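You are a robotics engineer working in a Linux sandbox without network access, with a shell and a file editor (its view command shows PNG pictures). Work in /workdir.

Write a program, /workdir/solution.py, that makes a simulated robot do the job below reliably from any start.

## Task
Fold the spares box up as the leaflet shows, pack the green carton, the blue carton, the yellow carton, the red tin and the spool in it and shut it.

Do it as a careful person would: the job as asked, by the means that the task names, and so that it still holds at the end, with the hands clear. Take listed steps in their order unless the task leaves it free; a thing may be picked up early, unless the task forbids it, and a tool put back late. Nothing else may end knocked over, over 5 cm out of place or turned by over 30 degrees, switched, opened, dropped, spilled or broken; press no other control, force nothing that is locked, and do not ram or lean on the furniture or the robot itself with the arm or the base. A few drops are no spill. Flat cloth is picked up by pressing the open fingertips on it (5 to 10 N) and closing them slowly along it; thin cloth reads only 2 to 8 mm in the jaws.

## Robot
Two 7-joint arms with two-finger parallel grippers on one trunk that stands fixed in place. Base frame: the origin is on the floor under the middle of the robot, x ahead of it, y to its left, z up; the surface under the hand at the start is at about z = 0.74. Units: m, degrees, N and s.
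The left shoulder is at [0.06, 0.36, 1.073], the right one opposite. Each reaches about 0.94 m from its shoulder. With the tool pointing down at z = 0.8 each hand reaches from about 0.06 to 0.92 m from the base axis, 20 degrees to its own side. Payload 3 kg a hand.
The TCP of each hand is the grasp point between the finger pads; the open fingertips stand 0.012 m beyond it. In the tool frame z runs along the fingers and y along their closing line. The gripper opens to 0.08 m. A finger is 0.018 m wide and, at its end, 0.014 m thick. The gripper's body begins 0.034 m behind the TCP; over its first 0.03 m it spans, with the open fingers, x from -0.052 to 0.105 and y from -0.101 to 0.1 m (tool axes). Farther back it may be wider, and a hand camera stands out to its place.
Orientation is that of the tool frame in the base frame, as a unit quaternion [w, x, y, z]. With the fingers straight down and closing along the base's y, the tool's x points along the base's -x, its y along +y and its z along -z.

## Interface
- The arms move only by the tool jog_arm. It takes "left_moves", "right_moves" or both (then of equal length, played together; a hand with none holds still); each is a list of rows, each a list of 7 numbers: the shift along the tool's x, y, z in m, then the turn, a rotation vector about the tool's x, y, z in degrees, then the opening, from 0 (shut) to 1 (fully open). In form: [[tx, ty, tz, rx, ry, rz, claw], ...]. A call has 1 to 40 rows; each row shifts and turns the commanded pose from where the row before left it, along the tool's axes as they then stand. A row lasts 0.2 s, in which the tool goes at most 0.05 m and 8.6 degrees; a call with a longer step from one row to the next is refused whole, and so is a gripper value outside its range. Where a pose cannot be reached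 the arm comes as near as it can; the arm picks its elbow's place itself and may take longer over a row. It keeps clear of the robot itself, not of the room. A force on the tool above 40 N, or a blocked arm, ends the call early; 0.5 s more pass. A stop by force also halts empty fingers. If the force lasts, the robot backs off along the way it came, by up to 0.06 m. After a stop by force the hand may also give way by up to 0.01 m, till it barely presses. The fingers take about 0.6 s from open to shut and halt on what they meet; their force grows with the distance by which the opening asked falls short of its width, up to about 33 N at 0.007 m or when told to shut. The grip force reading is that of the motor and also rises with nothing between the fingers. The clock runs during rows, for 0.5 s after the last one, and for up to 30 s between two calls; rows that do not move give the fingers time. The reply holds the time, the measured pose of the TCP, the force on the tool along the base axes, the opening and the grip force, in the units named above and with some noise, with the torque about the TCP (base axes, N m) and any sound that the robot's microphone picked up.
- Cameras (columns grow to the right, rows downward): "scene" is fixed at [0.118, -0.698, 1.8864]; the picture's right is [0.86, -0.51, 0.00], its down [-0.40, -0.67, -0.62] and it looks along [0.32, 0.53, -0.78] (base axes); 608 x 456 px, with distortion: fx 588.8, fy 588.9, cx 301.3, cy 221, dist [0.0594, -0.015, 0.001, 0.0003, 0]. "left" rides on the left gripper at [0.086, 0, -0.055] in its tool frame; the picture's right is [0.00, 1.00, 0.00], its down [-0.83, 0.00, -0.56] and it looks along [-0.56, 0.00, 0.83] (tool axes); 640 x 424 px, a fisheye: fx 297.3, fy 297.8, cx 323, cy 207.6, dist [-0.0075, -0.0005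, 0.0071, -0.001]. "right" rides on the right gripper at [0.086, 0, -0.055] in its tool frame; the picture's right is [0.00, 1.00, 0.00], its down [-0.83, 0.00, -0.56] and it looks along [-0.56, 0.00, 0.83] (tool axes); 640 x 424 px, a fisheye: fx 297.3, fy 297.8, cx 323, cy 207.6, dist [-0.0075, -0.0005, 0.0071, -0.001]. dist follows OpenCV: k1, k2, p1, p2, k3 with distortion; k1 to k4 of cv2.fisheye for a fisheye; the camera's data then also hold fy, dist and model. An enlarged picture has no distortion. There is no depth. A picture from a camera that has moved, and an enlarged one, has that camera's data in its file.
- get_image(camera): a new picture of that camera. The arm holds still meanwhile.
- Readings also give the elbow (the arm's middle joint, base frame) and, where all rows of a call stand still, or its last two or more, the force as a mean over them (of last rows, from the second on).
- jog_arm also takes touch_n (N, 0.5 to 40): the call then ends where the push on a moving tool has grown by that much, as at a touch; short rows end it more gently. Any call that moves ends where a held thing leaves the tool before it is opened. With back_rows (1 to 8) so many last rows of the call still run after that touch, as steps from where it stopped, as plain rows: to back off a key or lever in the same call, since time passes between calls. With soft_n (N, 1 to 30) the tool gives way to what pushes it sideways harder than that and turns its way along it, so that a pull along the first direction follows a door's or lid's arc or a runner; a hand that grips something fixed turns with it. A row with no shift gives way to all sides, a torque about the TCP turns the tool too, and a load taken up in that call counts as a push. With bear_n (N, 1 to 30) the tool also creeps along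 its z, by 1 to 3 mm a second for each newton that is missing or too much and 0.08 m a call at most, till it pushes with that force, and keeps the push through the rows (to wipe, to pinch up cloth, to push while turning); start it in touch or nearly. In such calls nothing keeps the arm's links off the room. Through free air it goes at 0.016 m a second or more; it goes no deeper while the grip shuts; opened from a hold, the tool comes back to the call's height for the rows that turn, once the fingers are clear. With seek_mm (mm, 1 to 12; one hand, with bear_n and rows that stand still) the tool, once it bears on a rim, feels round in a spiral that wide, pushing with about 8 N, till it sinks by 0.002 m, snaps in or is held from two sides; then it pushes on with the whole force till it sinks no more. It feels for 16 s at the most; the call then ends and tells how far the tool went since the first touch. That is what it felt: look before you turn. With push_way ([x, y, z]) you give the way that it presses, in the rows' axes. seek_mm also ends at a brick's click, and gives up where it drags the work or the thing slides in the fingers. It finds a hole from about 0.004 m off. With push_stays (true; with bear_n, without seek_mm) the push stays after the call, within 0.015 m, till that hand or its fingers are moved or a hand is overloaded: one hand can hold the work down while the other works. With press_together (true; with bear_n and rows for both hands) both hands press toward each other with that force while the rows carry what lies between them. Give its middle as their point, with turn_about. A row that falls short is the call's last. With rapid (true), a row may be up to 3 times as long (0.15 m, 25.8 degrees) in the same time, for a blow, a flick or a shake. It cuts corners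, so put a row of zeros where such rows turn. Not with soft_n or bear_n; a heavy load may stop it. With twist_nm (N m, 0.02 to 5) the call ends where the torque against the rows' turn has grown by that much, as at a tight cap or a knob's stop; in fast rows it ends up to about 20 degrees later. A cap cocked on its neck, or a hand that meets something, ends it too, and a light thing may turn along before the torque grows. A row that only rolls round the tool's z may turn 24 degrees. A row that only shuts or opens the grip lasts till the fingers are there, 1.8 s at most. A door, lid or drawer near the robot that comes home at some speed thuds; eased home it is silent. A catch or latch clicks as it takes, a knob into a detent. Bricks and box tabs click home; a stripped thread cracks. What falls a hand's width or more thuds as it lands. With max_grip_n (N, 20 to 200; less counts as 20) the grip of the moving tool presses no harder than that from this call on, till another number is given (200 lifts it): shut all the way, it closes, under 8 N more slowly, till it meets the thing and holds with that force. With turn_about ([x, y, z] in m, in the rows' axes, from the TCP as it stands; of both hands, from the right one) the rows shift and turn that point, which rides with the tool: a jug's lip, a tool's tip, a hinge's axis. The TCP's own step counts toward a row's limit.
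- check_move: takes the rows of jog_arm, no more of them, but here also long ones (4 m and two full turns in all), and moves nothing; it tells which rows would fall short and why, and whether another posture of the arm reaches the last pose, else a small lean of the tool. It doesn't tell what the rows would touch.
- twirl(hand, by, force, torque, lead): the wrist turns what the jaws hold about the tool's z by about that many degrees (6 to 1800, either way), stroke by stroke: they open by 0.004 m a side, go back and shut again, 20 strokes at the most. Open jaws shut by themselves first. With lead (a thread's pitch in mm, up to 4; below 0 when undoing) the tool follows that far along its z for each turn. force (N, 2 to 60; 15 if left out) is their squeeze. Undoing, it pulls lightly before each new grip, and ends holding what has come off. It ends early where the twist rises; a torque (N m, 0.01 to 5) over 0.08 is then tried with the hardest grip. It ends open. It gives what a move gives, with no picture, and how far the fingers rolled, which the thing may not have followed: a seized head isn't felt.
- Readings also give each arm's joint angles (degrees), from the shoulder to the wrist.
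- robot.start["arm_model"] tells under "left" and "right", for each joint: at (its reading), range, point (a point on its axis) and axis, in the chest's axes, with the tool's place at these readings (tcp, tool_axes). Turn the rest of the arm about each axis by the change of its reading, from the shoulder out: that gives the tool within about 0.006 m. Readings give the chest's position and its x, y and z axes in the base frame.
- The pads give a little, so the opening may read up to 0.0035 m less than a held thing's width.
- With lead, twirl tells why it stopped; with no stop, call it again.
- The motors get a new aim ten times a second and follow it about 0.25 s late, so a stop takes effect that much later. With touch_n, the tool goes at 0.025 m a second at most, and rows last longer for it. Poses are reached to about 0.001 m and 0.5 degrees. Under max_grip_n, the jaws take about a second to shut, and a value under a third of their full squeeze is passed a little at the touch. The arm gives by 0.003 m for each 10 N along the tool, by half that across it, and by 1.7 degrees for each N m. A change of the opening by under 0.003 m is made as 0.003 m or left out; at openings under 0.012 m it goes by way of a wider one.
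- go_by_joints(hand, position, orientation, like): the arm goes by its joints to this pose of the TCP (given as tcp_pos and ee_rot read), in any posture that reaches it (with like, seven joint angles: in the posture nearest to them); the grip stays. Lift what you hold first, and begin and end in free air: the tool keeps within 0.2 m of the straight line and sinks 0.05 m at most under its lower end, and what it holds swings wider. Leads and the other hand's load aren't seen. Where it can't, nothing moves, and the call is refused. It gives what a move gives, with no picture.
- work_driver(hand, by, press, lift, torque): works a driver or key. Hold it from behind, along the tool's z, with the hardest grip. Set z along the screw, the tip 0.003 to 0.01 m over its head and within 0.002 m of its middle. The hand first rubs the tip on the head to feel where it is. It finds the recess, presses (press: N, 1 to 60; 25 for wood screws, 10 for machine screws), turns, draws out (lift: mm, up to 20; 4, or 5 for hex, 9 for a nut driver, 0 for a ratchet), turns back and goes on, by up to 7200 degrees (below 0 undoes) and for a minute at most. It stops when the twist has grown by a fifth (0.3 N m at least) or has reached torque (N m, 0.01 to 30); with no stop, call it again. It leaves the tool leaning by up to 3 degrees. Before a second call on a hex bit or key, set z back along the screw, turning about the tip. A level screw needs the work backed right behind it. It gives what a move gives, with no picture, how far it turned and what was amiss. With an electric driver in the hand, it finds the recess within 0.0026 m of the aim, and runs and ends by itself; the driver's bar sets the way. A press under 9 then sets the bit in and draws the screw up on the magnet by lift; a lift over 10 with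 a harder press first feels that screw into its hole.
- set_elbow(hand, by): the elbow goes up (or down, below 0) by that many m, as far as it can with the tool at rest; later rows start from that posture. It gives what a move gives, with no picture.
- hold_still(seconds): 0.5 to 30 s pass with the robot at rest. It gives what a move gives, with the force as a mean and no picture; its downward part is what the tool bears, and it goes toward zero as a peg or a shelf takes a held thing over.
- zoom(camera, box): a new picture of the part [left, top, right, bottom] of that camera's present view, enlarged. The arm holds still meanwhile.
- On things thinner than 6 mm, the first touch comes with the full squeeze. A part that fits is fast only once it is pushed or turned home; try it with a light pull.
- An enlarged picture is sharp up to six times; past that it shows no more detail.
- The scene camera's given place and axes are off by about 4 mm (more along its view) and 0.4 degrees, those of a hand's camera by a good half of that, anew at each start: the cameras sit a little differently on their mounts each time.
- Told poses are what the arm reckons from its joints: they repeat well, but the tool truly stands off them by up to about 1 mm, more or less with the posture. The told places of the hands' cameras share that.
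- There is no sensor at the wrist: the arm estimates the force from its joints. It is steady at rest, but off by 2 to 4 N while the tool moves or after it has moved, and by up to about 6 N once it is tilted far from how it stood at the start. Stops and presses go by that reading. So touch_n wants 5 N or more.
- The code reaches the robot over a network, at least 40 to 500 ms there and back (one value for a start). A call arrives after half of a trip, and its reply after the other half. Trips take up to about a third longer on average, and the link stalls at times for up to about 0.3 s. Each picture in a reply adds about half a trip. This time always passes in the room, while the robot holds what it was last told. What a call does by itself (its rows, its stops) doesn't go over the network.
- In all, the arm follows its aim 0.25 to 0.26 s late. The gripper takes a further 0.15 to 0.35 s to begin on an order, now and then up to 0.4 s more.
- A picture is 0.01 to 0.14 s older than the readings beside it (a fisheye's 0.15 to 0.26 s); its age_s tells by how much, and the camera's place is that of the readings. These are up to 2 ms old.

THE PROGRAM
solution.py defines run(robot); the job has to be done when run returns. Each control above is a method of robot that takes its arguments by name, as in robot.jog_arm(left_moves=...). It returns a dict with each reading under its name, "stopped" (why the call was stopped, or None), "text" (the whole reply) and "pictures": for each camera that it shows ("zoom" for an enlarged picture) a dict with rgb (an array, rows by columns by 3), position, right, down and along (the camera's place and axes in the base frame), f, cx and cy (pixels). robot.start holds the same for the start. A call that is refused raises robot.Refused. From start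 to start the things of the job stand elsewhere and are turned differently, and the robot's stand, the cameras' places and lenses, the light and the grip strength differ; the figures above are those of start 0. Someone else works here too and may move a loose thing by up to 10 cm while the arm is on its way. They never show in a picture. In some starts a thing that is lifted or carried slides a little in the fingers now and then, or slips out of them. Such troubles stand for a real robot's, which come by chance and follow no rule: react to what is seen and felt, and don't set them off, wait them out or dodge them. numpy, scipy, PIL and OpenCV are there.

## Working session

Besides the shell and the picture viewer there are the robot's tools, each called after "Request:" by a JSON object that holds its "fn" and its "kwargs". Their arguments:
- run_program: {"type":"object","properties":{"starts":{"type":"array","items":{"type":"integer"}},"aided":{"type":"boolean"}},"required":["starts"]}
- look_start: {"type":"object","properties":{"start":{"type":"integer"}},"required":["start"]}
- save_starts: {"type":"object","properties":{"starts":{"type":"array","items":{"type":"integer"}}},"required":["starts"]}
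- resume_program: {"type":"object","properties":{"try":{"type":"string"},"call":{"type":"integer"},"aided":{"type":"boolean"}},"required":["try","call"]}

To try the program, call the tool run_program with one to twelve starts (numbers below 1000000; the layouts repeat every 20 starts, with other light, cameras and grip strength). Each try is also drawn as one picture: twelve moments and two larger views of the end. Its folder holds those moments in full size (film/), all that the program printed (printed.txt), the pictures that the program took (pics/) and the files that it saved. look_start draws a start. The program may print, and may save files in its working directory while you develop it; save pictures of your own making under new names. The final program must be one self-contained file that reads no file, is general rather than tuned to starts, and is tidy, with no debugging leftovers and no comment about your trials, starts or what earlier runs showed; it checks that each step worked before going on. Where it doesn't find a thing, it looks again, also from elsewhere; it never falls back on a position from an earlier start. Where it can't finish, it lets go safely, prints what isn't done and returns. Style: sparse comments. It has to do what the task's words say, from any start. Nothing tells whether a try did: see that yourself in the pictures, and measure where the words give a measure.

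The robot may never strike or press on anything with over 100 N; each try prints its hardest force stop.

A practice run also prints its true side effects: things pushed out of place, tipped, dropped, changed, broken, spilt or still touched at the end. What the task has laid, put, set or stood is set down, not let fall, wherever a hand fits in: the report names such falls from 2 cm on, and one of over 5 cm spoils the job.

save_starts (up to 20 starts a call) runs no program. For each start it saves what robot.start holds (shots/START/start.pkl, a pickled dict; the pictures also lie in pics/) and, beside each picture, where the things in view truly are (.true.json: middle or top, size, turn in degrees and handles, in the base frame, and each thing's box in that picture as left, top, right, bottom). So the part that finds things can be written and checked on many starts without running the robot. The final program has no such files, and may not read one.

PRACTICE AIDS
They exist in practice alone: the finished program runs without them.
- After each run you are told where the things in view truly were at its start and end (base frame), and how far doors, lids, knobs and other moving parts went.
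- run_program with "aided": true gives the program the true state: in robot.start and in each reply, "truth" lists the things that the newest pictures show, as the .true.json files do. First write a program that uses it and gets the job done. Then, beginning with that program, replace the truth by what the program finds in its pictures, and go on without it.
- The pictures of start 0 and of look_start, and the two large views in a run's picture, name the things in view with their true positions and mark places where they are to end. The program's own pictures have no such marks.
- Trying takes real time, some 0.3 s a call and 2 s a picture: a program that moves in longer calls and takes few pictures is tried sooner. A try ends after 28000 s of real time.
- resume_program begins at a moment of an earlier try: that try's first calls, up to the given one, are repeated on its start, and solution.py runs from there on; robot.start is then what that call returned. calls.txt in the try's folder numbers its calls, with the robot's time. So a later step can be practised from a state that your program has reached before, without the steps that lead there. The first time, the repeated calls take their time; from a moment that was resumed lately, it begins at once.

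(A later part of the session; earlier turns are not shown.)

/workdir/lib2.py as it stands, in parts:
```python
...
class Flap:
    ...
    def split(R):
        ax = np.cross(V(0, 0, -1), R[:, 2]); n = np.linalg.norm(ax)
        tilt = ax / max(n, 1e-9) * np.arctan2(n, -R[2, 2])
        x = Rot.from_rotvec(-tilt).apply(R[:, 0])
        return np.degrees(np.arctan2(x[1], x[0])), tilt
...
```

```bash
cd /workdir
cat src/c_view.py src/d_fit.py
```

```text
HAND_PARTS = (((-12, -60, -34), (12, 60, 14)), ((-24, -106, -110), (24, 106, -32)), ((-54, -20, -90), (114, 20, -42)),
              ((-60, -60, -280), (60, 60, -105)))


class View:
    """One picture of a hand's camera; `mount` is that camera's own turn and shift, `table` the bare table's tones in it."""

    def __init__(self, hand, picture, mount, table, gap):
        self.hand, self.picture, self.mount, self.table = hand, picture, mount, table
        self.eye = np.array(picture['position']) * 1000 + BASE
        self.axes = np.array([picture[k] for k in ('right', 'down', 'along')])
        red, green, blue = np.moveaxis(np.log(picture['rgb'].astype(np.float32) + 6), -1, 0)
        self.tones = np.dstack([(red + green + blue) / 3, red - blue, green - (red + blue) / 2])
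        height, width = red.shape
        v, u = np.mgrid[:height, :width]
        u, v = (u - picture['cx']) / picture['f'], (v - picture['cy']) / picture['f']
        fingers = (v > 0.22) & (abs(u) > 0.31 * (gap > 75)) & (abs(u) < 0.42 + 1.5 * (v - 0.22))
        self.clear = ((np.hypot(u, v) < 1.04) & (v < 0.62 - 0.2 * u * u) & ~fingers).astype(np.float32)

    def project(self, points, mount=None):
        mount = self.mount if mount is None else mount
        q = (points - self.eye) @ self.axes.T
        q = q + np.cross(np.radians(mount[:3]), q) + mount[3:]
        p, radius = self.picture, np.hypot(q[..., 0], q[..., 1]) + 1e-9
        angle = np.arctan2(radius, q[..., 2])
        scale = angle * np.polyval([*p['dist'][3::-1], 1], angle ** 2) / radius
        return q[..., :2] * scale[..., None] * (p['f'], p['fy']) + (p['cx'], p['cy'])

    def leave_out(self, position, rotation):
        """Marks what the other hand covers."""
        for low, high in HAND_PARTS:
            points = position + np.mgrid[[slice(a, b, 3j) for a, b in zip(low, high)]].reshape(3, -1).T @ rotation.T
            points = points[(points - self.eye) @ self.axes[2] > 0]
            if len(points) > 2:
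                cv2.fillConvexPoly(self.clear, cv2.convexHull(self.project(points).astype(np.int32)), 0)

    def sees(self, pixels):
        return fetch(self.clear, pixels, cv2.BORDER_CONSTANT) > 0.99


def fetch(image, pixels, border=cv2.BORDER_REPLICATE):
    """The image's values at fractional pixels."""
    flat = np.asarray(pixels, np.float32).reshape(-1, 2)
    padded = np.zeros((len(flat) // 1024 * 1024 + 1024, 2), np.float32)
    padded[:len(flat)] = flat
    values = cv2.remap(image, padded.reshape(-1, 1024, 2), None, cv2.INTER_LINEAR, borderMode=border)
    return values.reshape(-1, *image.shape[2:])[:len(flat)].reshape(np.shape(pixels)[:-1] + image.shape[2:])


class Trace:
    """The box's marks as one view should show them, and how well the picture answers beside each."""

    def __init__(self, view, frame, folds, reach, panels=NAMES):
        frames, eye = panel_frames(folds), frame.local(view.eye)
        panel, beyond, flat, out = (m[np.isin(MARKS[0], [NAMES.index(name) for name in panels])] for m in MARKS)
        turns, shifts = map(np.array, zip(*frames.values()))
        R, cut, slot = turns[panel], beyond == NOTHING, beyond == panel
        middle, outward, up = dot(R, flat[:, None]) + shifts[panel], dot(R, out[:, None]), R[:, :, 2]
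        distance = np.linalg.norm(eye - middle, axis=1)
        ray, along = (eye - middle) / distance[:, None], np.cross(up, outward)
        slant = np.linalg.norm(np.cross(ray, along), axis=1) + 1e-6
        face, scale = np.sign(dot(ray, up)), view.picture['f'] / distance / slant

        # Steep panels are darker than flat ones; flat creases, slots and the cut faces of flat card are dark lines.
        bend = np.array([folds.get(name, 0) for name in NAMES])[np.maximum(panel, beyond)] * ~cut * ~slot
        joined = ~cut & (np.sign(dot(ray, turns[beyond, :, 2])) == face)
        steep, steep_beyond = (np.clip((0.9 - face * turns[i, 2, 2]) / 0.7, 0, 1) for i in (panel, beyond))
        contrast = steep - steep_beyond * joined
        width = np.where(cut, CARD * dot(ray, outward), 5 * abs(dot(ray, up))) * scale
        line = np.where(cut, (width > 0.8) & (steep < 0.5), (abs(bend) < 8) & (panel >= beyond) & (face > 0) & (width > 1.2))
        keep = line | cut | (abs(bend) > 25) & (~joined | (abs(contrast) > 0.25))

        lift = face * CARD / 2 * np.where(cut & (width > 0), line - 1., 1)
        inset = face * CARD / 2 * np.tan(np.radians(np.clip(bend, 0, 90)) / 2)
        flat = flat + lift[:, None] * (0, 0, 1) - inset[:, None] * out
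        points = middle + lift[:, None] * up - inset[:, None] * outward
        pixels = view.project(frame.world(points))
        keep &= view.sees(pixels) & (slant > 0.3) & ~hidden(points - outward * ~line[:, None], eye, frames)
        self.view, self.panel, self.flat, self.pixels = view, panel[keep], flat[keep], pixels[keep]
        run, away = (view.project(frame.world(points[keep] + way[keep])) - self.pixels for way in (along, outward))
        normal = run[:, ::-1] * (1, -1) / np.linalg.norm(run, axis=1, keepdims=True)
        self.normal = normal * np.sign(dot(normal, away))[:, None]
        self.answers = self.measure(run, reach, *(a[keep, None] for a in (line, cut | slot, np.clip(width, 0, 7), contrast)))

    def measure(self, run, reach, line, strong, width, contrast):
        def profile(aside):
            centre = self.pixels[:, None] + (np.arange(-reach, reach + 1.) + aside)[..., None] * self.normal[:, None]
            return fetch(self.view.tones, [centre + s * run[:, None] for s in (-2.4, -0.8, 0.8, 2.4)]).mean(0)

        gap = np.where(line, width / 2 + 1.6, 1.4)
        inner, outer = profile(-gap), profile(gap)
        middle = (profile(-width / 6) + profile(width / 6))[..., 0] / 2
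        light, warmth, _ = np.moveaxis(inner - outer, -1, 0)
        ridge = ((inner + outer)[..., 0] / 2 - middle - 0.35 * abs(light)) / np.where(strong, 0.1, 0.04)
        sign = np.where(contrast < -0.25, -1, 1)
        shade = np.where(abs(contrast) > 0.25, np.maximum(-sign * light, 0), light)
        step = np.hypot(np.maximum(sign * warmth, 0) / 0.07, shade / 0.16) / (1 + abs(contrast)) - 0.25
        answer = np.where(line, ridge, step)
        return answer / (1 + abs(answer))

    def shift(self, frame, folds, mount=None):
        """How far each mark moves across its line if box or camera stand otherwise."""
        R, t = (np.array(part)[self.panel] for part in zip(*panel_frames(folds).values()))
        points = frame.world(dot(R, self.flat[:, None]) + t)
        return dot(self.view.project(points, mount) - self.pixels, self.normal)


def best_fit(slopes, answers, spread, windows=(3, 2, 2, 1.5), so_far=0):
    """The change of the unknowns that lays the marks on the nearest strong answers."""
    offsets = np.arange(answers.shape[1]) - answers.shape[1] // 2
    rows, change, prior = np.arange(len(answers)), np.zeros(slopes.shape[1]), 1 / np.square(spread)
    for window in windows:
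        apart = offsets - (slopes @ change)[:, None]
        peak = np.clip(np.argmax(answers - 0.25 * (apart / window) ** 2, 1), 1, len(offsets) - 2)
        a, b, c = (answers[rows, peak + i] for i in (-1, 0, 1))
        found = offsets[peak] + np.clip((a - c) / (2 * np.minimum(a - 2 * b + c, -1e-3)), -1, 1)
        for _ in range(3):
            weight = np.maximum(b, 0) ** 2 / (1 + ((found - slopes @ change) / (0.4 * window)) ** 2)
            change = np.linalg.solve(slopes.T * weight @ slopes + np.diag(prior), slopes.T * weight @ found - prior * so_far)
    return change


def place_slopes(trace, frame, folds):
    return np.stack([trace.shift(Frame(frame.place + d, frame.mirror), folds) for d in np.eye(3)], 1)


def search_place(views, frame, folds, panels=NAMES):
    """The best place on a grid round the given one."""
    reach = 18
    grid = np.mgrid[-9:10:1.5, -9:10:1.5, -3:3.1:0.5].reshape(3, -1)
    total = 0
    for view in views:
        trace = Trace(view, frame, folds, reach, panels)
        answers = np.pad(ndimage.maximum_filter1d(trace.answers, 2) + trace.answers, ((0, 0), (1, 1)))
        index = np.clip(np.round(place_slopes(trace, frame, folds) @ grid).astype(int) + reach + 1, 0, 2 * reach + 2)
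        total = total + np.take_along_axis(answers, index, 1).sum(0)
    return Frame(frame.place + grid[:, np.argmax(total)], frame.mirror)


def refine(views, frame, folds, hinges=(), panels=NAMES):
    """Fits the box's place and the angles of these hinges to the nearest edges in the views."""
    start, folds = vec(*frame.place, *(folds[name] for name in hinges)), dict(folds)
    change = np.zeros_like(start)
    for windows in ((3, 2, 2), (2, 1.5), (1.5, 1.5)):
        traces = [Trace(view, frame, folds, 6, panels) for view in views]
        slopes = [np.column_stack([place_slopes(t, frame, folds)] + [t.shift(frame, {**folds, name: folds[name] + 1}) for name in hinges])
                  for t in traces]
        change += best_fit(np.concatenate(slopes), np.concatenate([t.answers for t in traces]),
                           vec(5, 5, 2, *[4] * len(hinges)), windows, change)
        frame = Frame((start + change)[:3], frame.mirror)
        folds.update(zip(hinges, (start + change)[3:]))
    return frame, folds


def answers_at(views, frame, folds, panels=NAMES, slack=0):
    return np.concatenate([Trace(view, frame, folds, slack, panels).answers.max(1) for view in views])


def agreement(views, frame, folds, panels=NAMES):
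    """The mean answer of the pictures at the marks."""
    answers = answers_at(views, frame, folds, panels)
    return np.sum(answers) / (len(answers) + 20)


def possible_folds(name, folds):
    """The ways in which a panel may stand after it was worked at."""
    if name == 'front':
        return [dict(front=a, top=min(0.55 * curl, 88), inner=curl - min(0.55 * curl, 88))
                for a in range(0, 97, 4) for curl in range(0, min(20 + 3 * a, 190), 8)]
    if name == 'back':
        return [dict(back=a, lid=total - a, flap=np.interp(total, (162, 176), (min(folds['flap'], 60), 87)))
                for total in np.arange(0, 185, 2.5) for a in range(0, 91, 10) if 0 <= total - a <= 1.2 * a + 10 and total - a < 97]
    if 'side' in name:
        ears = [ear for ear in family(name)[1:] if folds[ear] < 20]
        return [{name: a, **dict.fromkeys(ears, -a / 8)} for a in range(0, 121, 5)]
    return [{name: a} for a in range(-32 if 'ear' in name else 0, 141, 4)]


def search_folds(views, frame, folds, name):
    """The box's place and angles, with this panel standing in whichever way shows best."""
    trials, panels = possible_folds(name, folds), family(name)
    scores = [np.sum(answers_at(views, frame, {**folds, **trial}, panels, 3) - 0.3) for trial in trials]
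    chosen = [{hinge: folds[hinge] for hinge in trials[0]}]
    for i in np.argsort(scores)[::-1]:
        if len(chosen) < 5 and all(max(abs(trials[i][h] - other[h]) for h in other) > 7 for other in chosen):
            chosen.append(trials[i])
    fits = [refine(views, frame, {**folds, **trial}, list(trial)) for trial in chosen]
    handicap = 13 * (name == 'flap')  # the raised flap's shadow looks much like the flat flap
    return max(fits, key=lambda fit: np.sum(answers_at(views, *fit) - 0.2) - handicap * (fit[1][name] < 30))


def fit_box(views, guesses, folds, moved, loose):
    """Agreement, place and angles of the box, of which one panel may have been moved and the loose ones may have shifted."""
    steady = [name for name in NAMES if not moved or name not in family(moved)]
    frames = [refine(views, search_place(views, frame, folds, steady), folds, (), steady)[0] for frame in guesses]
    frame = max(frames, key=lambda frame: agreement(views, frame, folds, steady))
    if moved:
        frame, folds = search_folds(views, frame, folds, moved)
    frame, folds = refine(views, frame, folds, [name for name in loose if abs(folds[name]) > 3])
    return agreement(views, frame, folds), frame, folds


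def calibrate(views, frame, mounts):
    """Fits both cameras' mounts, with the blank's place, to views of the flat blank."""
    spread = vec(20, 20, 10, *([0.25] * 3 + [2.5] * 3) * 2)
    for windows in ((5, 4, 3), (3, 2, 2), (2, 1.5, 1.5)):
        slopes, answers = [], []
        for view in views:
            trace, first = Trace(view, frame, {}, 9), 3 + 6 * HANDS.index(view.hand)
            block = np.zeros((len(trace.pixels), 15))
            block[:, :3] = place_slopes(trace, frame, {})
            block[:, first:first + 6] = np.stack([trace.shift(frame, {}, view.mount + d) for d in np.eye(6)], 1)
            slopes.append(block)
            answers.append(trace.answers)
        so_far = np.concatenate([np.zeros(3), *mounts.values()])
        change = best_fit(np.concatenate(slopes), np.concatenate(answers), spread, windows, so_far)
        frame = Frame(frame.place + change[:3], frame.mirror)
        for hand, part in zip(HANDS, change[3:].reshape(2, 6)):
            mounts[hand] += part
    return frame


CELL = 4.
GRID = np.stack(np.meshgrid(np.arange(140, 1000, CELL), np.arange(-760, 760, CELL), indexing='ij'), -1)


def from_above(view, z=0):
    """The view's tones laid out on the table's grid, and which cells it sees."""
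    pixels = view.project(lifted(GRID, z))
    steep = np.linalg.norm(GRID - view.eye[:2], axis=-1) < 2.2 * view.eye[2]
    return fetch(view.tones, pixels), view.sees(pixels) & steep


def table_tones(tones, seen):
    """The bare table's light, warmth and greenness, as the commonest ones in the middle of the view."""
    cells = tones[seen & (abs(GRID[..., 0] - 600) < 180) & (abs(GRID[..., 1]) < 550)]
    cells = cells[cells[:, 1] > np.percentile(cells[:, 1], 80) - 0.3]
    return np.median(cells[cells[:, 1] < np.median(cells[:, 1]) + 0.02], 0)


def box_shadow(frame, folds, eye):
    """The cells of the table that the box covers as seen from the eye, round the box's own place."""
    half = 95
    mask = np.zeros((2 * half + 1, 2 * half + 1), np.uint8)
    for (R, t), (*_, outline) in zip(panel_frames(folds).values(), PANELS.values()):
        p = frame.world(lifted(outline, CARD / 2) @ R.T + t)
        p = eye + (p - eye) * (eye[2] / np.maximum(eye[2] - p[:, 2:], 40))
        cv2.fillPoly(mask, [np.round(((p - frame.origin)[:, 1::-1] / CELL + half) * 8).astype(np.int32)], 1, shift=3)
    ring = cv2.dilate(mask, np.ones((9, 9))) - mask
    rim = mask - cv2.erode(mask, np.ones((9, 9)))
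    return (mask / mask.sum() + rim / rim.sum()) / 2 - ring / ring.sum()


def likely_places(views, frame, folds, turn, within):
    """Places where the box's outline holds warmer colour than what lies round it, best first."""
    warm = []
    for view in views:
        tones, seen = from_above(view)
        warm.append((np.clip(tones[..., 1] - table_tones(tones, seen)[1], 0, 0.14) - 0.05) * seen)
    near = np.linalg.norm(GRID - frame.place[:2], axis=-1) < within
    found = []
    for yaw in frame.place[2] + np.arange(-turn, turn, 4):
        turned = Frame((*frame.place[:2], yaw), frame.mirror)
        score = sum(cv2.filter2D(w, -1, box_shadow(turned, folds, v.eye), borderType=cv2.BORDER_CONSTANT)
                    for v, w in zip(views, warm))
        cell = np.unravel_index(np.argmax(np.where(near, score, -1)), near.shape)
        found.append((score[cell], (*GRID[cell], yaw)))
    places = []
    for _, place in sorted(found, reverse=True):
        if all(abs(wrap(place[2] - p[2])) > 5 for p in places):
            places.append(place)
    return [Frame(place, frame.mirror) for place in places[:4]]
```

Request:
{"fn": "run_program", "kwargs": {"starts": [134,135,120,122,123,124,125,127,132,136], "aided": false}}

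```text
start 134: the program ran to its end; ended at 1486 s after 713 calls; force stops 1, the hardest at 40 N; side effects: none; picture: runs/105_start134/film.png
truly, at the start (base frame, m): spares box middle [0.552, 0.031, 0.741], turned -176.0 degrees; green carton middle [0.607, 0.334, 0.757], turned 175.0 degrees; spares box inside top [0.552, 0.029, 0.743], turned -176.0 degrees; blue carton middle [0.615, 0.414, 0.757], turned 175.0 degrees; yellow carton middle [0.621, 0.489, 0.756], turned 175.0 degrees; red tin middle [0.495, -0.45, 0.755], turned 170.0 degrees; spool middle [0.513, -0.351, 0.756], turned 170.0 degrees; spares box lid middle [0.565, -0.145, 0.741], turned to -0.0 degrees (shut 90.0, open 0.0); spares box lid flap middle [0.571, -0.226, 0.741], turned to 0.0 degrees (shut 90.0, open 0.0); spares box left lid wing middle [0.668, -0.14, 0.741], turned to 0.0 degrees (shut 90.0, open 0.0); spares box back wall middle [0.559, -0.06, 0.741], turned to -0.0 degrees (shut 90.0, open 0.0); spares box right lid wing middle [0.462, -0.155, 0.741], turned to 0.0 degrees (shut 90.0, open 0.0); spares box left back ear middle [0.671, -0.051, 0.741], turned to 0.0 degrees (shut 90.0, open 0.0); spares box leaflet middle [0.82, -0.097, 0.873], turned -91.0 degrees; grey spares tray middle [0.614, 0.409, 0.747], turned 175.0 degrees; spares box right back ear middle [0.446, -0.067, 0.741], turned to 0.0 degrees (shut 90.0, open 0.0)
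truly, at the end (base frame, m): spares box inside top [0.595, 0.081, 0.743], turned 148.0 degrees; black spares tray middle [0.503, -0.401, 0.747], turned 170.0 degrees; grey spares tray middle [0.614, 0.409, 0.747], turned 175.0 degrees; spares box right side middle [0.518, 0.131, 0.763], turned to 89.6 degrees (shut 90.0, open 0.0); spares box wall top middle [0.631, 0.139, 0.785], turned to 90.3 degrees (shut 90.0, open 0.0); spares box front wall middle [0.633, 0.141, 0.763], turned to 89.3 degrees (shut 90.0, open 0.0); spares box inner wall middle [0.629, 0.135, 0.763], turned to 88.8 degrees (shut 90.0, open 0.0); spares box lid flap middle [0.627, 0.132, 0.761], turned to 84.3 degrees (shut 90.0, open 0.0)
truly, parts that move: spares box lid turns from 90 (shut) to 0 (open) degrees: -0 at the start, -0.1 to 95.3 on the way, 95.3 at the end; spares box lid flap turns from 90 (shut) to 0 (open) degrees: 0 at the start, 0 to 108.1 on the way, 84.3 at the end; spares box left lid wing turns from 90 (shut) to 0 (open) degrees: 0 at the start, 0 to 164.6 on the way, 88.6 at the end; spares box back wall turns from 90 (shut) to 0 (open) degrees: -0 at the start, -0.3 to 90.6 on the way, 87.7 at the end; spares box right lid wing turns from 90 (shut) to 0 (open) degrees: 0 at the start, 0 to 165.3 on the way, 89 at the end; spares box left back ear turns from 90 (shut) to 0 (open) degrees: 0 at the start, -27.9 to 158.2 on the way, 89.4 at the end; spares box right back ear turns from 90 (shut) to 0 (open) degrees: 0 at the start, -31.1 to 157.3 on the way, 89.4 at the end; spares box left side turns from 90 (shut) to 0 (open) degrees: 0 at the start, 0 to 146.6 on the way, 89.6 at the end

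start 135: the program ran to its end; ended at 1265 s after 823 calls; force stops 0; side effects: none; picture: runs/105_start135/film.png
truly, at the start (base frame, m): spares box middle [0.591, 0.009, 0.741], turned 154.0 degrees; green carton middle [0.607, 0.412, 0.757], turned 93.0 degrees; spares box inside top [0.591, 0.007, 0.743], turned 154.0 degrees; blue carton middle [0.687, 0.417, 0.757], turned 93.0 degrees; yellow carton middle [0.762, 0.42, 0.756], turned 93.0 degrees; red tin middle [0.498, -0.405, 0.755], turned 95.0 degrees; spool middle [0.598, -0.396, 0.756], turned 95.0 degrees; spares box lid middle [0.514, -0.15, 0.741], turned to -0.0 degrees (shut 90.0, open 0.0); spares box lid flap middle [0.479, -0.223, 0.741], turned to 0.0 degrees (shut 90.0, open 0.0); spares box left lid wing middle [0.606, -0.197, 0.741], turned to 0.0 degrees (shut 90.0, open 0.0); spares box back wall middle [0.552, -0.073, 0.741], turned to -0.0 degrees (shut 90.0, open 0.0); spares box left back ear middle [0.654, -0.122, 0.741], turned to 0.0 degrees (shut 90.0, open 0.0); spares box right lid wing middle [0.42, -0.107, 0.741], turned to 0.0 degrees (shut 90.0, open 0.0); black spares tray middle [0.548, -0.4, 0.747], turned 95.0 degrees; spares box right back ear middle [0.45, -0.023, 0.741], turned to 0.0 degrees (shut 90.0, open 0.0); spares box left side middle [0.693, -0.041, 0.741], turned to 0.0 degrees (shut 90.0, open 0.0)
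truly, at the end (base frame, m): spares box inside top [0.617, 0.016, 0.743], turned 146.0 degrees; black spares tray middle [0.548, -0.4, 0.747], turned 95.0 degrees; grey spares tray middle [0.682, 0.416, 0.747], turned 93.0 degrees
truly, parts that move: spares box lid turns from 90 (shut) to 0 (open) degrees: -0 at the start, -0 to 95.4 on the way, 95.4 at the end; spares box lid flap turns from 90 (shut) to 0 (open) degrees: 0 at the start, 0 to 109.5 on the way, 84.1 at the end; spares box left lid wing turns from 90 (shut) to 0 (open) degrees: 0 at the start, 0 to 166.9 on the way, 88.4 at the end; spares box back wall turns from 90 (shut) to 0 (open) degrees: -0 at the start, -0.3 to 90.6 on the way, 87.2 at the end; spares box left back ear turns from 90 (shut) to 0 (open) degrees: 0 at the start, -25.8 to 158.8 on the way, 89.4 at the end; spares box right lid wing turns from 90 (shut) to 0 (open) degrees: 0 at the start, 0 to 166.3 on the way, 88.2 at the end; spares box right back ear turns from 90 (shut) to 0 (open) degrees: 0 at the start, -27.6 to 157.3 on the way, 89.4 at the end; spares box left side turns from 90 (shut) to 0 (open) degrees: 0 at the start, 0 to 145.4 on the way, 89.6 at the end
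pack: stopped in row 13 (left hand): the held thing left the tool; the commanded pose is now the measured one

start 120: the program ran to its end; ended at 1237 s after 788 calls; force stops 0; side effects: none; picture: runs/105_start120/film.png
truly, at the start (base frame, m): spares box middle [0.517, 0.03, 0.741], turned 162.0 degrees; green carton middle [0.551, 0.456, 0.757], turned 53.0 degrees; spares box inside top [0.517, 0.028, 0.743], turned 162.0 degrees; blue carton middle [0.615, 0.408, 0.757], turned 53.0 degrees; yellow carton middle [0.675, 0.363, 0.756], turned 53.0 degrees; red tin middle [0.447, -0.359, 0.755], turned 88.0 degrees; spool middle [0.547, -0.363, 0.756], turned 88.0 degrees; spares box left back ear middle [0.597, -0.091, 0.741], turned to 0.0 degrees (shut 90.0, open 0.0); spares box left lid wing middle [0.559, -0.173, 0.741], turned to 0.0 degrees (shut 90.0, open 0.0); spares box left side middle [0.625, -0.006, 0.741], turned to 0.0 degrees (shut 90.0, open 0.0); grey spares tray middle [0.611, 0.411, 0.747], turned 53.0 degrees; spares box lid middle [0.462, -0.138, 0.741], turned to -0.0 degrees (shut 90.0, open 0.0); spares box back wall middle [0.489, -0.057, 0.741], turned to -0.0 degrees (shut 90.0, open 0.0); spares box lid flap middle [0.437, -0.215, 0.741], turned to 0.0 degrees (shut 90.0, open 0.0); spares box left front ear middle [0.654, 0.083, 0.741], turned to -0.0 degrees (shut 90.0, open 0.0); spares box inner wall middle [0.561, 0.163, 0.741], turned to -0.0 degrees (shut 90.0, open 0.0)
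truly, at the end (base frame, m): spares box inside top [0.558, 0.068, 0.743], turned 152.0 degrees; black spares tray middle [0.497, -0.361, 0.747], turned 88.0 degrees; grey spares tray middle [0.611, 0.411, 0.747], turned 53.0 degrees; spares box right side middle [0.478, 0.113, 0.763], turned to 89.6 degrees (shut 90.0, open 0.0); spares box wall top middle [0.59, 0.127, 0.785], turned to 89.9 degrees (shut 90.0, open 0.0); spares box front wall middle [0.591, 0.13, 0.763], turned to 89.3 degrees (shut 90.0, open 0.0); spares box inner wall middle [0.588, 0.124, 0.763], turned to 89.2 degrees (shut 90.0, open 0.0); spares box lid flap middle [0.586, 0.12, 0.761], turned to 84.0 degrees (shut 90.0, open 0.0); green cloth middle [0.742, -0.612, 0.759], its own corners [[0.84, -0.693, 0.741], [0.751, -0.553, 0.744], [0.785, -0.521, 0.758], [0.61, -0.714, 0.741]], 31% lying open
truly, parts that move: spares box left back ear turns from 90 (shut) to 0 (open) degrees: 0 at the start, -24 to 156.4 on the way, 89.4 at the end; spares box left lid wing turns from 90 (shut) to 0 (open) degrees: 0 at the start, 0 to 166.5 on the way, 88.1 at the end; spares box left side turns from 90 (shut) to 0 (open) degrees: 0 at the start, 0 to 144.7 on the way, 89.6 at the end; spares box lid turns from 90 (shut) to 0 (open) degrees: -0 at the start, -0.1 to 95.5 on the way, 95.5 at the end; spares box back wall turns from 90 (shut) to 0 (open) degrees: -0 at the start, -0.2 to 90.6 on the way, 87.2 at the end; spares box lid flap turns from 90 (shut) to 0 (open) degrees: 0 at the start, 0 to 107 on the way, 84 at the end; spares box left front ear turns from 90 (shut) to 0 (open) degrees: -0 at the start, -24 to 158.6 on the way, 89.5 at the end; spares box inner wall turns from 90 (shut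) to 0 (open) degrees: -0 at the start, -0 to 108.8 on the way, 89.2 at the end
pack: the green carton was missed
pack: stopped in row 1 (left hand): the held thing left the tool; the commanded pose is now the measured one

start 122: the program ran to its end; ended at 1472 s after 842 calls; force stops 2, the hardest at 40 N; side effects: none; picture: runs/105_start122/film.png
truly, at the start (base frame, m): spares box middle [0.486, 0.154, 0.741], turned 174.0 degrees; green carton middle [0.359, 0.45, 0.757], turned 86.0 degrees; spares box inside top [0.486, 0.152, 0.743], turned 174.0 degrees; blue carton middle [0.439, 0.445, 0.757], turned 86.0 degrees; yellow carton middle [0.514, 0.44, 0.756], turned 86.0 degrees; red tin middle [0.413, -0.313, 0.755], turned 170.0 degrees; spool middle [0.431, -0.214, 0.756], turned 170.0 degrees; spares box left back ear middle [0.589, 0.053, 0.741], turned to 0.0 degrees (shut 90.0, open 0.0); spares box left lid wing middle [0.57, -0.035, 0.741], turned to 0.0 degrees (shut 90.0, open 0.0); spares box left side middle [0.599, 0.142, 0.741], turned to 0.0 degrees (shut 90.0, open 0.0); spares box lid middle [0.468, -0.022, 0.741], turned to -0.0 degrees (shut 90.0, open 0.0); spares box back wall middle [0.477, 0.064, 0.741], turned to -0.0 degrees (shut 90.0, open 0.0); spares box leaflet middle [0.787, 0.196, 0.873], turned -80.0 degrees; spares box lid flap middle [0.46, -0.102, 0.741], turned to 0.0 degrees (shut 90.0, open 0.0); grey spares tray middle [0.434, 0.445, 0.747], turned 86.0 degrees; spares box right front ear middle [0.383, 0.258, 0.741], turned to -0.0 degrees (shut 90.0, open 0.0)
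truly, at the end (base frame, m): spares box inside top [0.502, 0.17, 0.743], turned 155.0 degrees; grey spares tray middle [0.433, 0.448, 0.747], turned 87.0 degrees; black spares tray middle [0.417, -0.265, 0.747], turned 172.0 degrees; spares box wall top middle [0.53, 0.232, 0.785], turned to 86.4 degrees (shut 90.0, open 0.0); spares box front wall middle [0.532, 0.235, 0.763], turned to 89.3 degrees (shut 90.0, open 0.0); spares box right side middle [0.419, 0.21, 0.763], turned to 89.7 degrees (shut 90.0, open 0.0); spares box inner wall middle [0.529, 0.229, 0.764], turned to 92.7 degrees (shut 90.0, open 0.0); spares box lid flap middle [0.527, 0.224, 0.761], turned to 83.8 degrees (shut 90.0, open 0.0); spares box lid middle [0.5, 0.165, 0.781], turned to 95.7 degrees (shut 90.0, open 0.0); green cloth middle [0.692, -0.512, 0.759], its own corners [[0.79, -0.593, 0.741], [0.701, -0.453, 0.744], [0.735, -0.421, 0.758], [0.56, -0.614, 0.741]], 31% lying open; spares box back wall middle [0.474, 0.108, 0.763], turned to 87.3 degrees (shut 90.0, open 0.0); spares box left side middle [0.586, 0.134, 0.763], turned to 89.7 degrees (shut 90.0, open 0.0)
truly, parts that move: spares box left back ear turns from 90 (shut) to 0 (open) degrees: 0 at the start, -23.8 to 160.4 on the way, 89.5 at the end; spares box left lid wing turns from 90 (shut) to 0 (open) degrees: 0 at the start, 0 to 164.7 on the way, 87.9 at the end; spares box left side turns from 90 (shut) to 0 (open) degrees: 0 at the start, 0 to 144.7 on the way, 89.7 at the end; spares box lid turns from 90 (shut) to 0 (open) degrees: -0 at the start, -0.1 to 95.7 on the way, 95.7 at the end; spares box back wall turns from 90 (shut) to 0 (open) degrees: -0 at the start, -0.1 to 90.6 on the way, 87.3 at the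 end; spares box lid flap turns from 90 (shut) to 0 (open) degrees: 0 at the start, 0 to 108.8 on the way, 83.8 at the end; spares box right front ear turns from 90 (shut) to 0 (open) degrees: -0 at the start, -35.3 to 159.1 on the way, 89.5 at the end; spares box left front ear turns from 90 (shut) to 0 (open) degrees: -0 at the start, -23.8 to 159 on the way, 89.5 at the end
slide the box: stopped in row 6 (left hand): the force on the tool passed its limit at 40 N (the readings are from after the stop); the commanded pose is now the measured one
raise the back wall: stopped in row 1 (left hand): the force on the tool passed its limit at 40 N (the readings are from after the stop); the commanded pose is now the measured one

start 123: the program ran to its end; ended at 1334 s after 788 calls; force stops 1, the hardest at 40 N; side effects: none; picture: runs/105_start123/film.png
truly, at the start (base frame, m): spares box middle [0.635, 0.059, 0.741], turned 173.0 degrees; green carton middle [0.817, 0.425, 0.757], turned -73.0 degrees; spares box inside top [0.634, 0.057, 0.743], turned 173.0 degrees; blue carton middle [0.74, 0.402, 0.757], turned -73.0 degrees; yellow carton middle [0.669, 0.38, 0.756], turned -73.0 degrees; red tin middle [0.641, -0.362, 0.755], turned -73.0 degrees; spool middle [0.545, -0.391, 0.756], turned -73.0 degrees; spares box lid flap middle [0.603, -0.196, 0.741], turned to 0.0 degrees (shut 90.0, open 0.0); spares box lid middle [0.613, -0.116, 0.741], turned to -0.0 degrees (shut 90.0, open 0.0); spares box left lid wing middle [0.715, -0.131, 0.741], turned to 0.0 degrees (shut 90.0, open 0.0); spares box right lid wing middle [0.511, -0.106, 0.741], turned to 0.0 degrees (shut 90.0, open 0.0); spares box right front ear middle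 [0.534, 0.165, 0.741], turned to -0.0 degrees (shut 90.0, open 0.0); spares box inner wall middle [0.652, 0.198, 0.741], turned to -0.0 degrees (shut 90.0, open 0.0); spares box back wall middle [0.624, -0.031, 0.741], turned to -0.0 degrees (shut 90.0, open 0.0); spares box wall top middle [0.649, 0.174, 0.741], turned to -0.0 degrees (shut 90.0, open 0.0); black spares tray middle [0.593, -0.377, 0.747], turned -73.0 degrees
truly, at the end (base frame, m): spares box inside top [0.666, 0.038, 0.743], turned 145.0 degrees; black spares tray middle [0.593, -0.377, 0.747], turned -73.0 degrees; grey spares tray middle [0.745, 0.403, 0.747], turned -73.0 degrees; spares box right side middle [0.592, 0.092, 0.763], turned to 89.6 degrees (shut 90.0, open 0.0)
truly, parts that move: spares box lid flap turns from 90 (shut) to 0 (open) degrees: 0 at the start, 0 to 104.6 on the way, 84.1 at the end; spares box lid turns from 90 (shut) to 0 (open) degrees: -0 at the start, -0 to 95.4 on the way, 95.4 at the end; spares box left lid wing turns from 90 (shut) to 0 (open) degrees: 0 at the start, 0 to 164.4 on the way, 87.8 at the end; spares box right lid wing turns from 90 (shut) to 0 (open) degrees: 0 at the start, -0.1 to 167.2 on the way, 89.7 at the end; spares box right front ear turns from 90 (shut) to 0 (open) degrees: -0 at the start, -28.6 to 159.3 on the way, 89.5 at the end; spares box inner wall turns from 90 (shut) to 0 (open) degrees: -0 at the start, -0 to 108.8 on the way, 91.5 at the end; spares box back wall turns from 90 (shut) to 0 (open) degrees: -0 at the start, -0.3 to 90.6 on the way, 87.2 at the end; spares box wall top turns from 90 (shut) to 0 (open) degrees: -0 at the start, -0.3 to 98.3 on the way, 87.5 at the end
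pack: stopped in row 1 (left hand): the held thing left the tool; the commanded pose is now the measured one

start 124: the program ran to its end; ended at 1431 s after 737 calls; force stops 1, the hardest at 40 N; side effects: none; picture: runs/105_start124/film.png
truly, at the start (base frame, m): spares box middle [0.5, 0.117, 0.741], turned 24.0 degrees; green carton middle [0.682, 0.458, 0.757], turned -101.0 degrees; spares box inside top [0.499, 0.118, 0.743], turned 24.0 degrees; blue carton middle [0.604, 0.473, 0.757], turned -101.0 degrees; yellow carton middle [0.53, 0.486, 0.756], turned -101.0 degrees; red tin middle [0.571, -0.208, 0.755], turned -57.0 degrees; spool middle [0.487, -0.263, 0.756], turned -57.0 degrees; spares box right lid wing middle [0.521, 0.322, 0.741], turned to 0.0 degrees (shut 90.0, open 0.0); grey spares tray middle [0.608, 0.472, 0.747], turned -101.0 degrees; spares box right back ear middle [0.566, 0.245, 0.741], turned to 0.0 degrees (shut 90.0, open 0.0); spares box lid flap middle [0.395, 0.352, 0.741], turned to 0.0 degrees (shut 90.0, open 0.0); spares box lid middle [0.428, 0.278, 0.741], turned to -0.0 degrees (shut 90.0, open 0.0); spares box back wall middle [0.463, 0.2, 0.741], turned to -0.0 degrees (shut 90.0, open 0.0); spares box inner wall middle [0.557, -0.011, 0.741], turned to -0.0 degrees (shut 90.0, open 0.0); spares box right side middle [0.603, 0.163, 0.741], turned to 0.0 degrees (shut 90.0, open 0.0); spares box wall top middle [0.547, 0.011, 0.741], turned to -0.0 degrees (shut 90.0, open 0.0)
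truly, at the end (base frame, m): grey spares tray middle [0.608, 0.472, 0.747], turned -101.0 degrees; black spares tray middle [0.529, -0.235, 0.747], turned -57.0 degrees; green cloth middle [0.743, -0.512, 0.759], its own corners [[0.841, -0.592, 0.741], [0.751, -0.453, 0.744], [0.785, -0.421, 0.758], [0.611, -0.614, 0.741]], 31% lying open
truly, parts that move: spares box right lid wing turns from 90 (shut) to 0 (open) degrees: 0 at the start, 0 to 168.2 on the way, 90.2 at the end; spares box right back ear turns from 90 (shut) to 0 (open) degrees: 0 at the start, -27.9 to 157.2 on the way, 89.4 at the end; spares box lid flap turns from 90 (shut) to 0 (open) degrees: 0 at the start, 0 to 106.5 on the way, 83.8 at the end; spares box lid turns from 90 (shut) to 0 (open) degrees: -0 at the start, -0 to 95.7 on the way, 95.7 at the end; spares box back wall turns from 90 (shut) to 0 (open) degrees: -0 at the start, -0.3 to 90.6 on the way, 87.3 at the end; spares box inner wall turns from 90 (shut) to 0 (open) degrees: -0 at the start, -0 to 109 on the way, 90.2 at the end; spares box right side turns from 90 (shut) to 0 (open) degrees: 0 at the start, 0 to 146.5 on the way, 89 at the end; spares box wall top turns from 90 (shut) to 0 (open) degrees: -0 at the start, -0.3 to 98 on the way, 88.8 at the end

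start 125: the program ran to its end; ended at 1211 s after 699 calls; force stops 1, the hardest at 40 N; side effects: none; picture: runs/105_start125/film.png
truly, at the start (base frame, m): spares box middle [0.562, 0.106, 0.741], turned -176.0 degrees; green carton middle [0.45, 0.51, 0.757], turned 46.0 degrees; spares box inside top [0.562, 0.104, 0.743], turned -176.0 degrees; blue carton middle [0.508, 0.455, 0.757], turned 46.0 degrees; yellow carton middle [0.563, 0.403, 0.756], turned 46.0 degrees; red tin middle [0.621, -0.268, 0.755], turned -67.0 degrees; spool middle [0.529, -0.307, 0.756], turned -67.0 degrees; spares box right lid wing middle [0.473, -0.081, 0.741], turned to 0.0 degrees (shut 90.0, open 0.0); spares box right back ear middle [0.457, 0.007, 0.741], turned to 0.0 degrees (shut 90.0, open 0.0); spares box lid middle [0.576, -0.07, 0.741], turned to -0.0 degrees (shut 90.0, open 0.0); grey spares tray middle [0.505, 0.458, 0.747], turned 46.0 degrees; spares box back wall middle [0.569, 0.015, 0.741], turned to -0.0 degrees (shut 90.0, open 0.0); spares box inner wall middle [0.551, 0.245, 0.741], turned to -0.0 degrees (shut 90.0, open 0.0); spares box wall top middle [0.553, 0.221, 0.741], turned to -0.0 degrees (shut 90.0, open 0.0); spares box lid flap middle [0.582, -0.151, 0.741], turned to 0.0 degrees (shut 90.0, open 0.0); spares box right side middle [0.449, 0.097, 0.741], turned to 0.0 degrees (shut 90.0, open 0.0)
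truly, at the end (base frame, m): spares box inside top [0.554, 0.106, 0.743], turned 155.0 degrees; grey spares tray middle [0.505, 0.458, 0.747], turned 46.0 degrees; black spares tray middle [0.575, -0.288, 0.747], turned -67.0 degrees; spares box right side middle [0.472, 0.147, 0.763], turned to 89.6 degrees (shut 90.0, open 0.0); spares box wall top middle [0.583, 0.168, 0.785], turned to 87.3 degrees (shut 90.0, open 0.0); spares box front wall middle [0.584, 0.171, 0.763], turned to 89.3 degrees (shut 90.0, open 0.0); spares box inner wall middle [0.581, 0.164, 0.764], turned to 91.7 degrees (shut 90.0, open 0.0); spares box lid flap middle [0.58, 0.16, 0.762], turned to 84.2 degrees (shut 90.0, open 0.0); spares box lid middle [0.552, 0.102, 0.782], turned to 95.3 degrees (shut 90.0, open 0.0); green cloth middle [0.743, -0.562, 0.759], its own corners [[0.841, -0.642, 0.741], [0.751, -0.503, 0.744], [0.785, -0.471, 0.758], [0.611, -0.664, 0.741]], 31% lying open
truly, parts that move: spares box right lid wing turns from 90 (shut) to 0 (open) degrees: 0 at the start, 0 to 166.6 on the way, 88.8 at the end; spares box right back ear turns from 90 (shut) to 0 (open) degrees: 0 at the start, -28.4 to 157.3 on the way, 89.4 at the end; spares box lid turns from 90 (shut) to 0 (open) degrees: -0 at the start, -0.1 to 95.3 on the way, 95.3 at the end; spares box back wall turns from 90 (shut) to 0 (open) degrees: -0 at the start, -0.2 to 90.6 on the way, 87.2 at the end; spares box inner wall turns from 90 (shut) to 0 (open) degrees: -0 at the start, -0 to 108.9 on the way, 91.7 at the end; spares box wall top turns from 90 (shut) to 0 (open) degrees: -0 at the start, -0.3 to 98 on the way, 87.3 at the end; spares box lid flap turns from 90 (shut) to 0 (open) degrees: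 0 at the start, 0 to 111.8 on the way, 84.2 at the end; spares box right side turns from 90 (shut) to 0 (open) degrees: 0 at the start, 0 to 146.8 on the way, 89.6 at the end

start 127: the program ran to its end; ended at 1150 s after 692 calls; force stops 0; side effects: none; picture: runs/105_start127/film.png
truly, at the start (base frame, m): spares box middle [0.625, 0.047, 0.741], turned 169.0 degrees; green carton middle [0.748, 0.356, 0.757], turned -142.0 degrees; spares box inside top [0.625, 0.046, 0.743], turned 169.0 degrees; blue carton middle [0.699, 0.419, 0.757], turned -142.0 degrees; yellow carton middle [0.653, 0.479, 0.756], turned -142.0 degrees; red tin middle [0.571, -0.362, 0.755], turned 109.0 degrees; spool middle [0.666, -0.33, 0.756], turned 109.0 degrees; spares box lid flap middle [0.578, -0.206, 0.741], turned to 0.0 degrees (shut 90.0, open 0.0); spares box right lid wing middle [0.491, -0.11, 0.741], turned to 0.0 degrees (shut 90.0, open 0.0); spares box lid middle [0.593, -0.126, 0.741], turned to -0.0 degrees (shut 90.0, open 0.0); spares box back wall middle [0.608, -0.042, 0.741], turned to -0.0 degrees (shut 90.0, open 0.0); spares box right back ear middle [0.498, -0.02, 0.741], turned to 0.0 degrees (shut 90.0, open 0.0); spares box left lid wing middle [0.693, -0.148, 0.741], turned to 0.0 degrees (shut 90.0, open 0.0); black spares tray middle [0.618, -0.346, 0.747], turned 109.0 degrees; spares box right front ear middle [0.531, 0.159, 0.741], turned to -0.0 degrees (shut 90.0, open 0.0); spares box left back ear middle [0.719, -0.062, 0.741], turned to 0.0 degrees (shut 90.0, open 0.0)
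truly, at the end (base frame, m): spares box inside top [0.666, 0.048, 0.743], turned 142.0 degrees; black spares tray middle [0.618, -0.346, 0.747], turned 109.0 degrees; grey spares tray middle [0.702, 0.415, 0.747], turned -142.0 degrees; spares box right side middle [0.595, 0.105, 0.763], turned to 89.6 degrees (shut 90.0, open 0.0); spares box right lid wing middle [0.595, 0.098, 0.765], turned to 89.2 degrees (shut 90.0, open 0.0)
truly, parts that move: spares box lid flap turns from 90 (shut) to 0 (open) degrees: 0 at the start, 0 to 104.1 on the way, 84.1 at the end; spares box right lid wing turns from 90 (shut) to 0 (open) degrees: 0 at the start, -0.1 to 167.8 on the way, 89.2 at the end; spares box lid turns from 90 (shut) to 0 (open) degrees: -0 at the start, -0.2 to 95.4 on the way, 95.4 at the end; spares box back wall turns from 90 (shut) to 0 (open) degrees: -0 at the start, -0.2 to 90.6 on the way, 87.2 at the end; spares box right back ear turns from 90 (shut) to 0 (open) degrees: 0 at the start, -27.9 to 156.5 on the way, 89.4 at the end; spares box left lid wing turns from 90 (shut) to 0 (open) degrees: 0 at the start, 0 to 164.7 on the way, 88 at the end; spares box right front ear turns from 90 (shut) to 0 (open) degrees: -0 at the start, -27.9 to 158.9 on the way, 89.5 at the end; spares box left back ear turns from 90 (shut) to 0 (open) degrees: 0 at the start, -25.5 to 157.1 on the way, 89.4 at the end

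start 132: the program ran to its end; ended at 1382 s after 734 calls; force stops 1, the hardest at 40 N; side effects: none; picture: runs/105_start132/film.png
truly, at the start (base frame, m): spares box middle [0.567, 0.047, 0.741], turned 158.0 degrees; green carton middle [0.602, 0.489, 0.757], turned 21.0 degrees; spares box inside top [0.567, 0.045, 0.743], turned 158.0 degrees; blue carton middle [0.63, 0.414, 0.757], turned 21.0 degrees; yellow carton middle [0.656, 0.344, 0.756], turned 21.0 degrees; red tin middle [0.444, -0.305, 0.755], turned -6.0 degrees; spool middle [0.435, -0.405, 0.756], turned -6.0 degrees; spares box right front ear middle [0.497, 0.175, 0.741], turned to -0.0 degrees (shut 90.0, open 0.0); grey spares tray middle [0.628, 0.419, 0.747], turned 21.0 degrees; spares box inner wall middle [0.619, 0.177, 0.741], turned to -0.0 degrees (shut 90.0, open 0.0); spares box wall top middle [0.61, 0.154, 0.741], turned to -0.0 degrees (shut 90.0, open 0.0); spares box front wall middle [0.601, 0.131, 0.741], turned to -0.0 degrees (shut 90.0, open 0.0); spares box left lid wing middle [0.596, -0.158, 0.741], turned to 0.0 degrees (shut 90.0, open 0.0); spares box right side middle [0.462, 0.089, 0.741], turned to 0.0 degrees (shut 90.0, open 0.0); spares box left back ear middle [0.638, -0.079, 0.741], turned to 0.0 degrees (shut 90.0, open 0.0); spares box lid middle [0.502, -0.117, 0.741], turned to -0.0 degrees (shut 90.0, open 0.0)
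truly, at the end (base frame, m): spares box inside top [0.481, 0.187, 0.743], turned 167.0 degrees; black spares tray middle [0.439, -0.355, 0.747], turned -6.0 degrees; spares box wall top middle [0.497, 0.253, 0.785], turned to 87.3 degrees (shut 90.0, open 0.0); spares box front wall middle [0.497, 0.256, 0.763], turned to 89.3 degrees (shut 90.0, open 0.0); spares box inner wall middle [0.496, 0.249, 0.764], turned to 91.8 degrees (shut 90.0, open 0.0); spares box lid flap middle [0.495, 0.245, 0.762], turned to 84.2 degrees (shut 90.0, open 0.0); grey spares tray middle [0.628, 0.419, 0.747], turned 21.0 degrees; spares box right side middle [0.393, 0.209, 0.763], turned to 89.6 degrees (shut 90.0, open 0.0); spares box right lid wing middle [0.396, 0.203, 0.765], turned to 89.5 degrees (shut 90.0, open 0.0); spares box lid middle [0.48, 0.181, 0.782], turned to 95.3 degrees (shut 90.0, open 0.0); spares box left side middle [0.571, 0.168, 0.763], turned to 89.6 degrees (shut 90.0, open 0.0); spares box back wall middle [0.466, 0.12, 0.763], turned to 87.2 degrees (shut 90.0, open 0.0); green cloth middle [0.742, -0.612, 0.759], its own corners [[0.84, -0.693, 0.741], [0.751, -0.553, 0.744], [0.785, -0.521, 0.758], [0.61, -0.714, 0.741]], 31% lying open
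truly, parts that move: spares box right front ear turns from 90 (shut) to 0 (open) degrees: -0 at the start, -26.1 to 158.8 on the way, 89.5 at the end; spares box inner wall turns from 90 (shut) to 0 (open) degrees: -0 at the start, -0 to 108.5 on the way, 91.8 at the end; spares box wall top turns from 90 (shut) to 0 (open) degrees: -0 at the start, -0.3 to 97.5 on the way, 87.3 at the end; spares box front wall turns from 90 (shut) to 0 (open) degrees: -0 at the start, -0.3 to 90.9 on the way, 89.3 at the end; spares box left lid wing turns from 90 (shut) to 0 (open) degrees: 0 at the start, 0 to 166 on the way, 89.7 at the end; spares box right side turns from 90 (shut) to 0 (open) degrees: 0 at the start, 0 to 145.5 on the way, 89.6 at the end; spares box left back ear turns from 90 (shut) to 0 (open) degrees: 0 at the start, -27.9 to 156.3 on the way, 89.4 at the end; spares box lid turns from 90 (shut) to 0 (open) degrees: -0 at the start, -0 to 95.3 on the way, 95.3 at the end
pack: the green carton was missed

start 136: the program ran to its end; ended at 1239 s after 753 calls; force stops 0; side effects: none; picture: runs/105_start136/film.png
truly, at the start (base frame, m): spares box middle [0.488, 0.143, 0.741], turned -173.0 degrees; green carton middle [0.415, 0.556, 0.757], turned 47.0 degrees; spares box inside top [0.488, 0.141, 0.743], turned -173.0 degrees; blue carton middle [0.473, 0.501, 0.757], turned 47.0 degrees; yellow carton middle [0.528, 0.45, 0.756], turned 47.0 degrees; red tin middle [0.479, -0.349, 0.755], turned -166.0 degrees; spool middle [0.455, -0.251, 0.756], turned -166.0 degrees; spares box leaflet middle [0.808, 0.058, 0.873], turned -89.0 degrees; spares box left lid wing middle [0.614, -0.021, 0.741], turned to 0.0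 degrees (shut 90.0, open 0.0); spares box inner wall middle [0.47, 0.282, 0.741], turned to -0.0 degrees (shut 90.0, open 0.0); spares box wall top middle [0.473, 0.258, 0.741], turned to -0.0 degrees (shut 90.0, open 0.0); spares box front wall middle [0.477, 0.233, 0.741], turned to -0.0 degrees (shut 90.0, open 0.0); spares box left back ear middle [0.612, 0.068, 0.741], turned to 0.0 degrees (shut 90.0, open 0.0); spares box right front ear middle [0.364, 0.22, 0.741], turned to -0.0 degrees (shut 90.0, open 0.0); spares box left front ear middle [0.588, 0.25, 0.741], turned to -0.0 degrees (shut 90.0, open 0.0); spares box lid middle [0.511, -0.032, 0.741], turned to -0.0 degrees (shut 90.0, open 0.0)
truly, at the end (base frame, m): spares box inside top [0.505, 0.19, 0.743], turned 160.0 degrees; grey spares tray middle [0.47, 0.505, 0.747], turned 47.0 degrees; black spares tray middle [0.467, -0.3, 0.747], turned -166.0 degrees; spares box wall top middle [0.528, 0.254, 0.785], turned to 90.0 degrees (shut 90.0, open 0.0); spares box front wall middle [0.529, 0.257, 0.763], turned to 89.3 degrees (shut 90.0, open 0.0); spares box inner wall middle [0.526, 0.25, 0.763], turned to 89.1 degrees (shut 90.0, open 0.0); spares box right side middle [0.419, 0.222, 0.763], turned to 89.6 degrees (shut 90.0, open 0.0); spares box lid flap middle [0.525, 0.246, 0.761], turned to 84.7 degrees (shut 90.0, open 0.0); spares box right lid wing middle [0.422, 0.216, 0.765], turned to 89.6 degrees (shut 90.0, open 0.0); spares box lid middle [0.503, 0.185, 0.781], turned to 94.9 degrees (shut 90.0, open 0.0); green cloth middle [0.692, -0.512, 0.759], its own corners [[0.79, -0.593, 0.741], [0.701, -0.453, 0.744], [0.735, -0.421, 0.758], [0.56, -0.614, 0.741]], 31% lying open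; spares box back wall middle [0.482, 0.126, 0.763], turned to 87.8 degrees (shut 90.0, open 0.0); spares box left side middle [0.592, 0.161, 0.763], turned to 89.6 degrees (shut 90.0, open 0.0)
truly, parts that move: spares box left lid wing turns from 90 (shut) to 0 (open) degrees: 0 at the start, 0 to 165.4 on the way, 88.1 at the end; spares box inner wall turns from 90 (shut) to 0 (open) degrees: -0 at the start, -0 to 108.9 on the way, 89.1 at the end; spares box wall top turns from 90 (shut) to 0 (open) degrees: -0 at the start, -0.3 to 98.5 on the way, 90 at the end; spares box front wall turns from 90 (shut) to 0 (open) degrees: -0 at the start, -0.1 to 91.1 on the way, 89.3 at the end; spares box left back ear turns from 90 (shut) to 0 (open) degrees: 0 at the start, -27.9 to 156.4 on the way, 89.4 at the end; spares box right front ear turns from 90 (shut) to 0 (open) degrees: -0 at the start, -32 to 159.9 on the way, 89.5 at the end; spares box left front ear turns from 90 (shut) to 0 (open) degrees: -0 at the start, -27.9 to 157.7 on the way, 89.5 at the end; spares box lid turns from 90 (shut) to 0 (open) degrees: -0 at the start, -0.1 to 94.9 on the way, 94.9 at the end
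pack: the red tin was missed
```

```bash
cd /workdir; cp solution.py old/final_v1.py; ls runs/105_start134 runs/105_start134/film | tr '\n' ' '; ls runs/105_start134/pics | tail -14 | tr '\n' ' '; tail -5 runs/105_start134/calls.txt | cut -c1-200
```

```text
runs/105_start134: calls.txt film film.png pics printed.txt solution.py  runs/105_start134/film: 00_0s.png 01_49s.png 02_96s.png 03_154s.png 04_222s.png 05_353s.png 06_494s.png 07_717s.png 08_840s.png 09_1037s.png 10_1217s.png 11_1486s.png 725_left.json 725_left.png 735_left.json 735_left.png 736_right.json 736_right.png 744_right.json 744_right.png 752_left.json 752_left.png 765_left.json 765_left.png 766_right.json 766_right.png 709 1479.5 s jog_arm
710 1481.1 s jog_arm
711 1482.6 s jog_arm
712 1484.1 s set_elbow
713 1485.3 s jog_arm
```

```bash
cd /workdir; cat > tmp/chk.py <<'EOF'
import sys,glob,os,cv2,numpy as np
ims=[]
for d in sorted(glob.glob(f'/workdir/runs/{sys.argv[1]}*')):
    P=sorted((int(os.path.basename(p).split('_')[0]),p) for p in glob.glob(d+'/pics/*.png'))
    pairs=[(a,b) for a,b in zip(P,P[1:]) if b[0]-a[0]==1]
    row=[]
    for pair in pairs[-2:]:
        im=cv2.imread(pair[0][1])[20:330,150:490]
        row.append(cv2.resize(im,None,fx=0.9,fy=0.9,interpolation=cv2.INTER_AREA))
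    im=np.hstack(row); cv2.putText(im,d.split('start')[1],(4,18),0,0.6,(0,0,255),2); ims.append(im)
while len(ims)%3: ims.append(ims[0]*0)
cv2.imwrite('/workdir/tmp/chk.png',np.vstack([np.hstack(ims[i:i+3]) for i in range(0,len(ims),3)]))
EOF
python3 tmp/chk.py 105_
```

```text
(no output)
```

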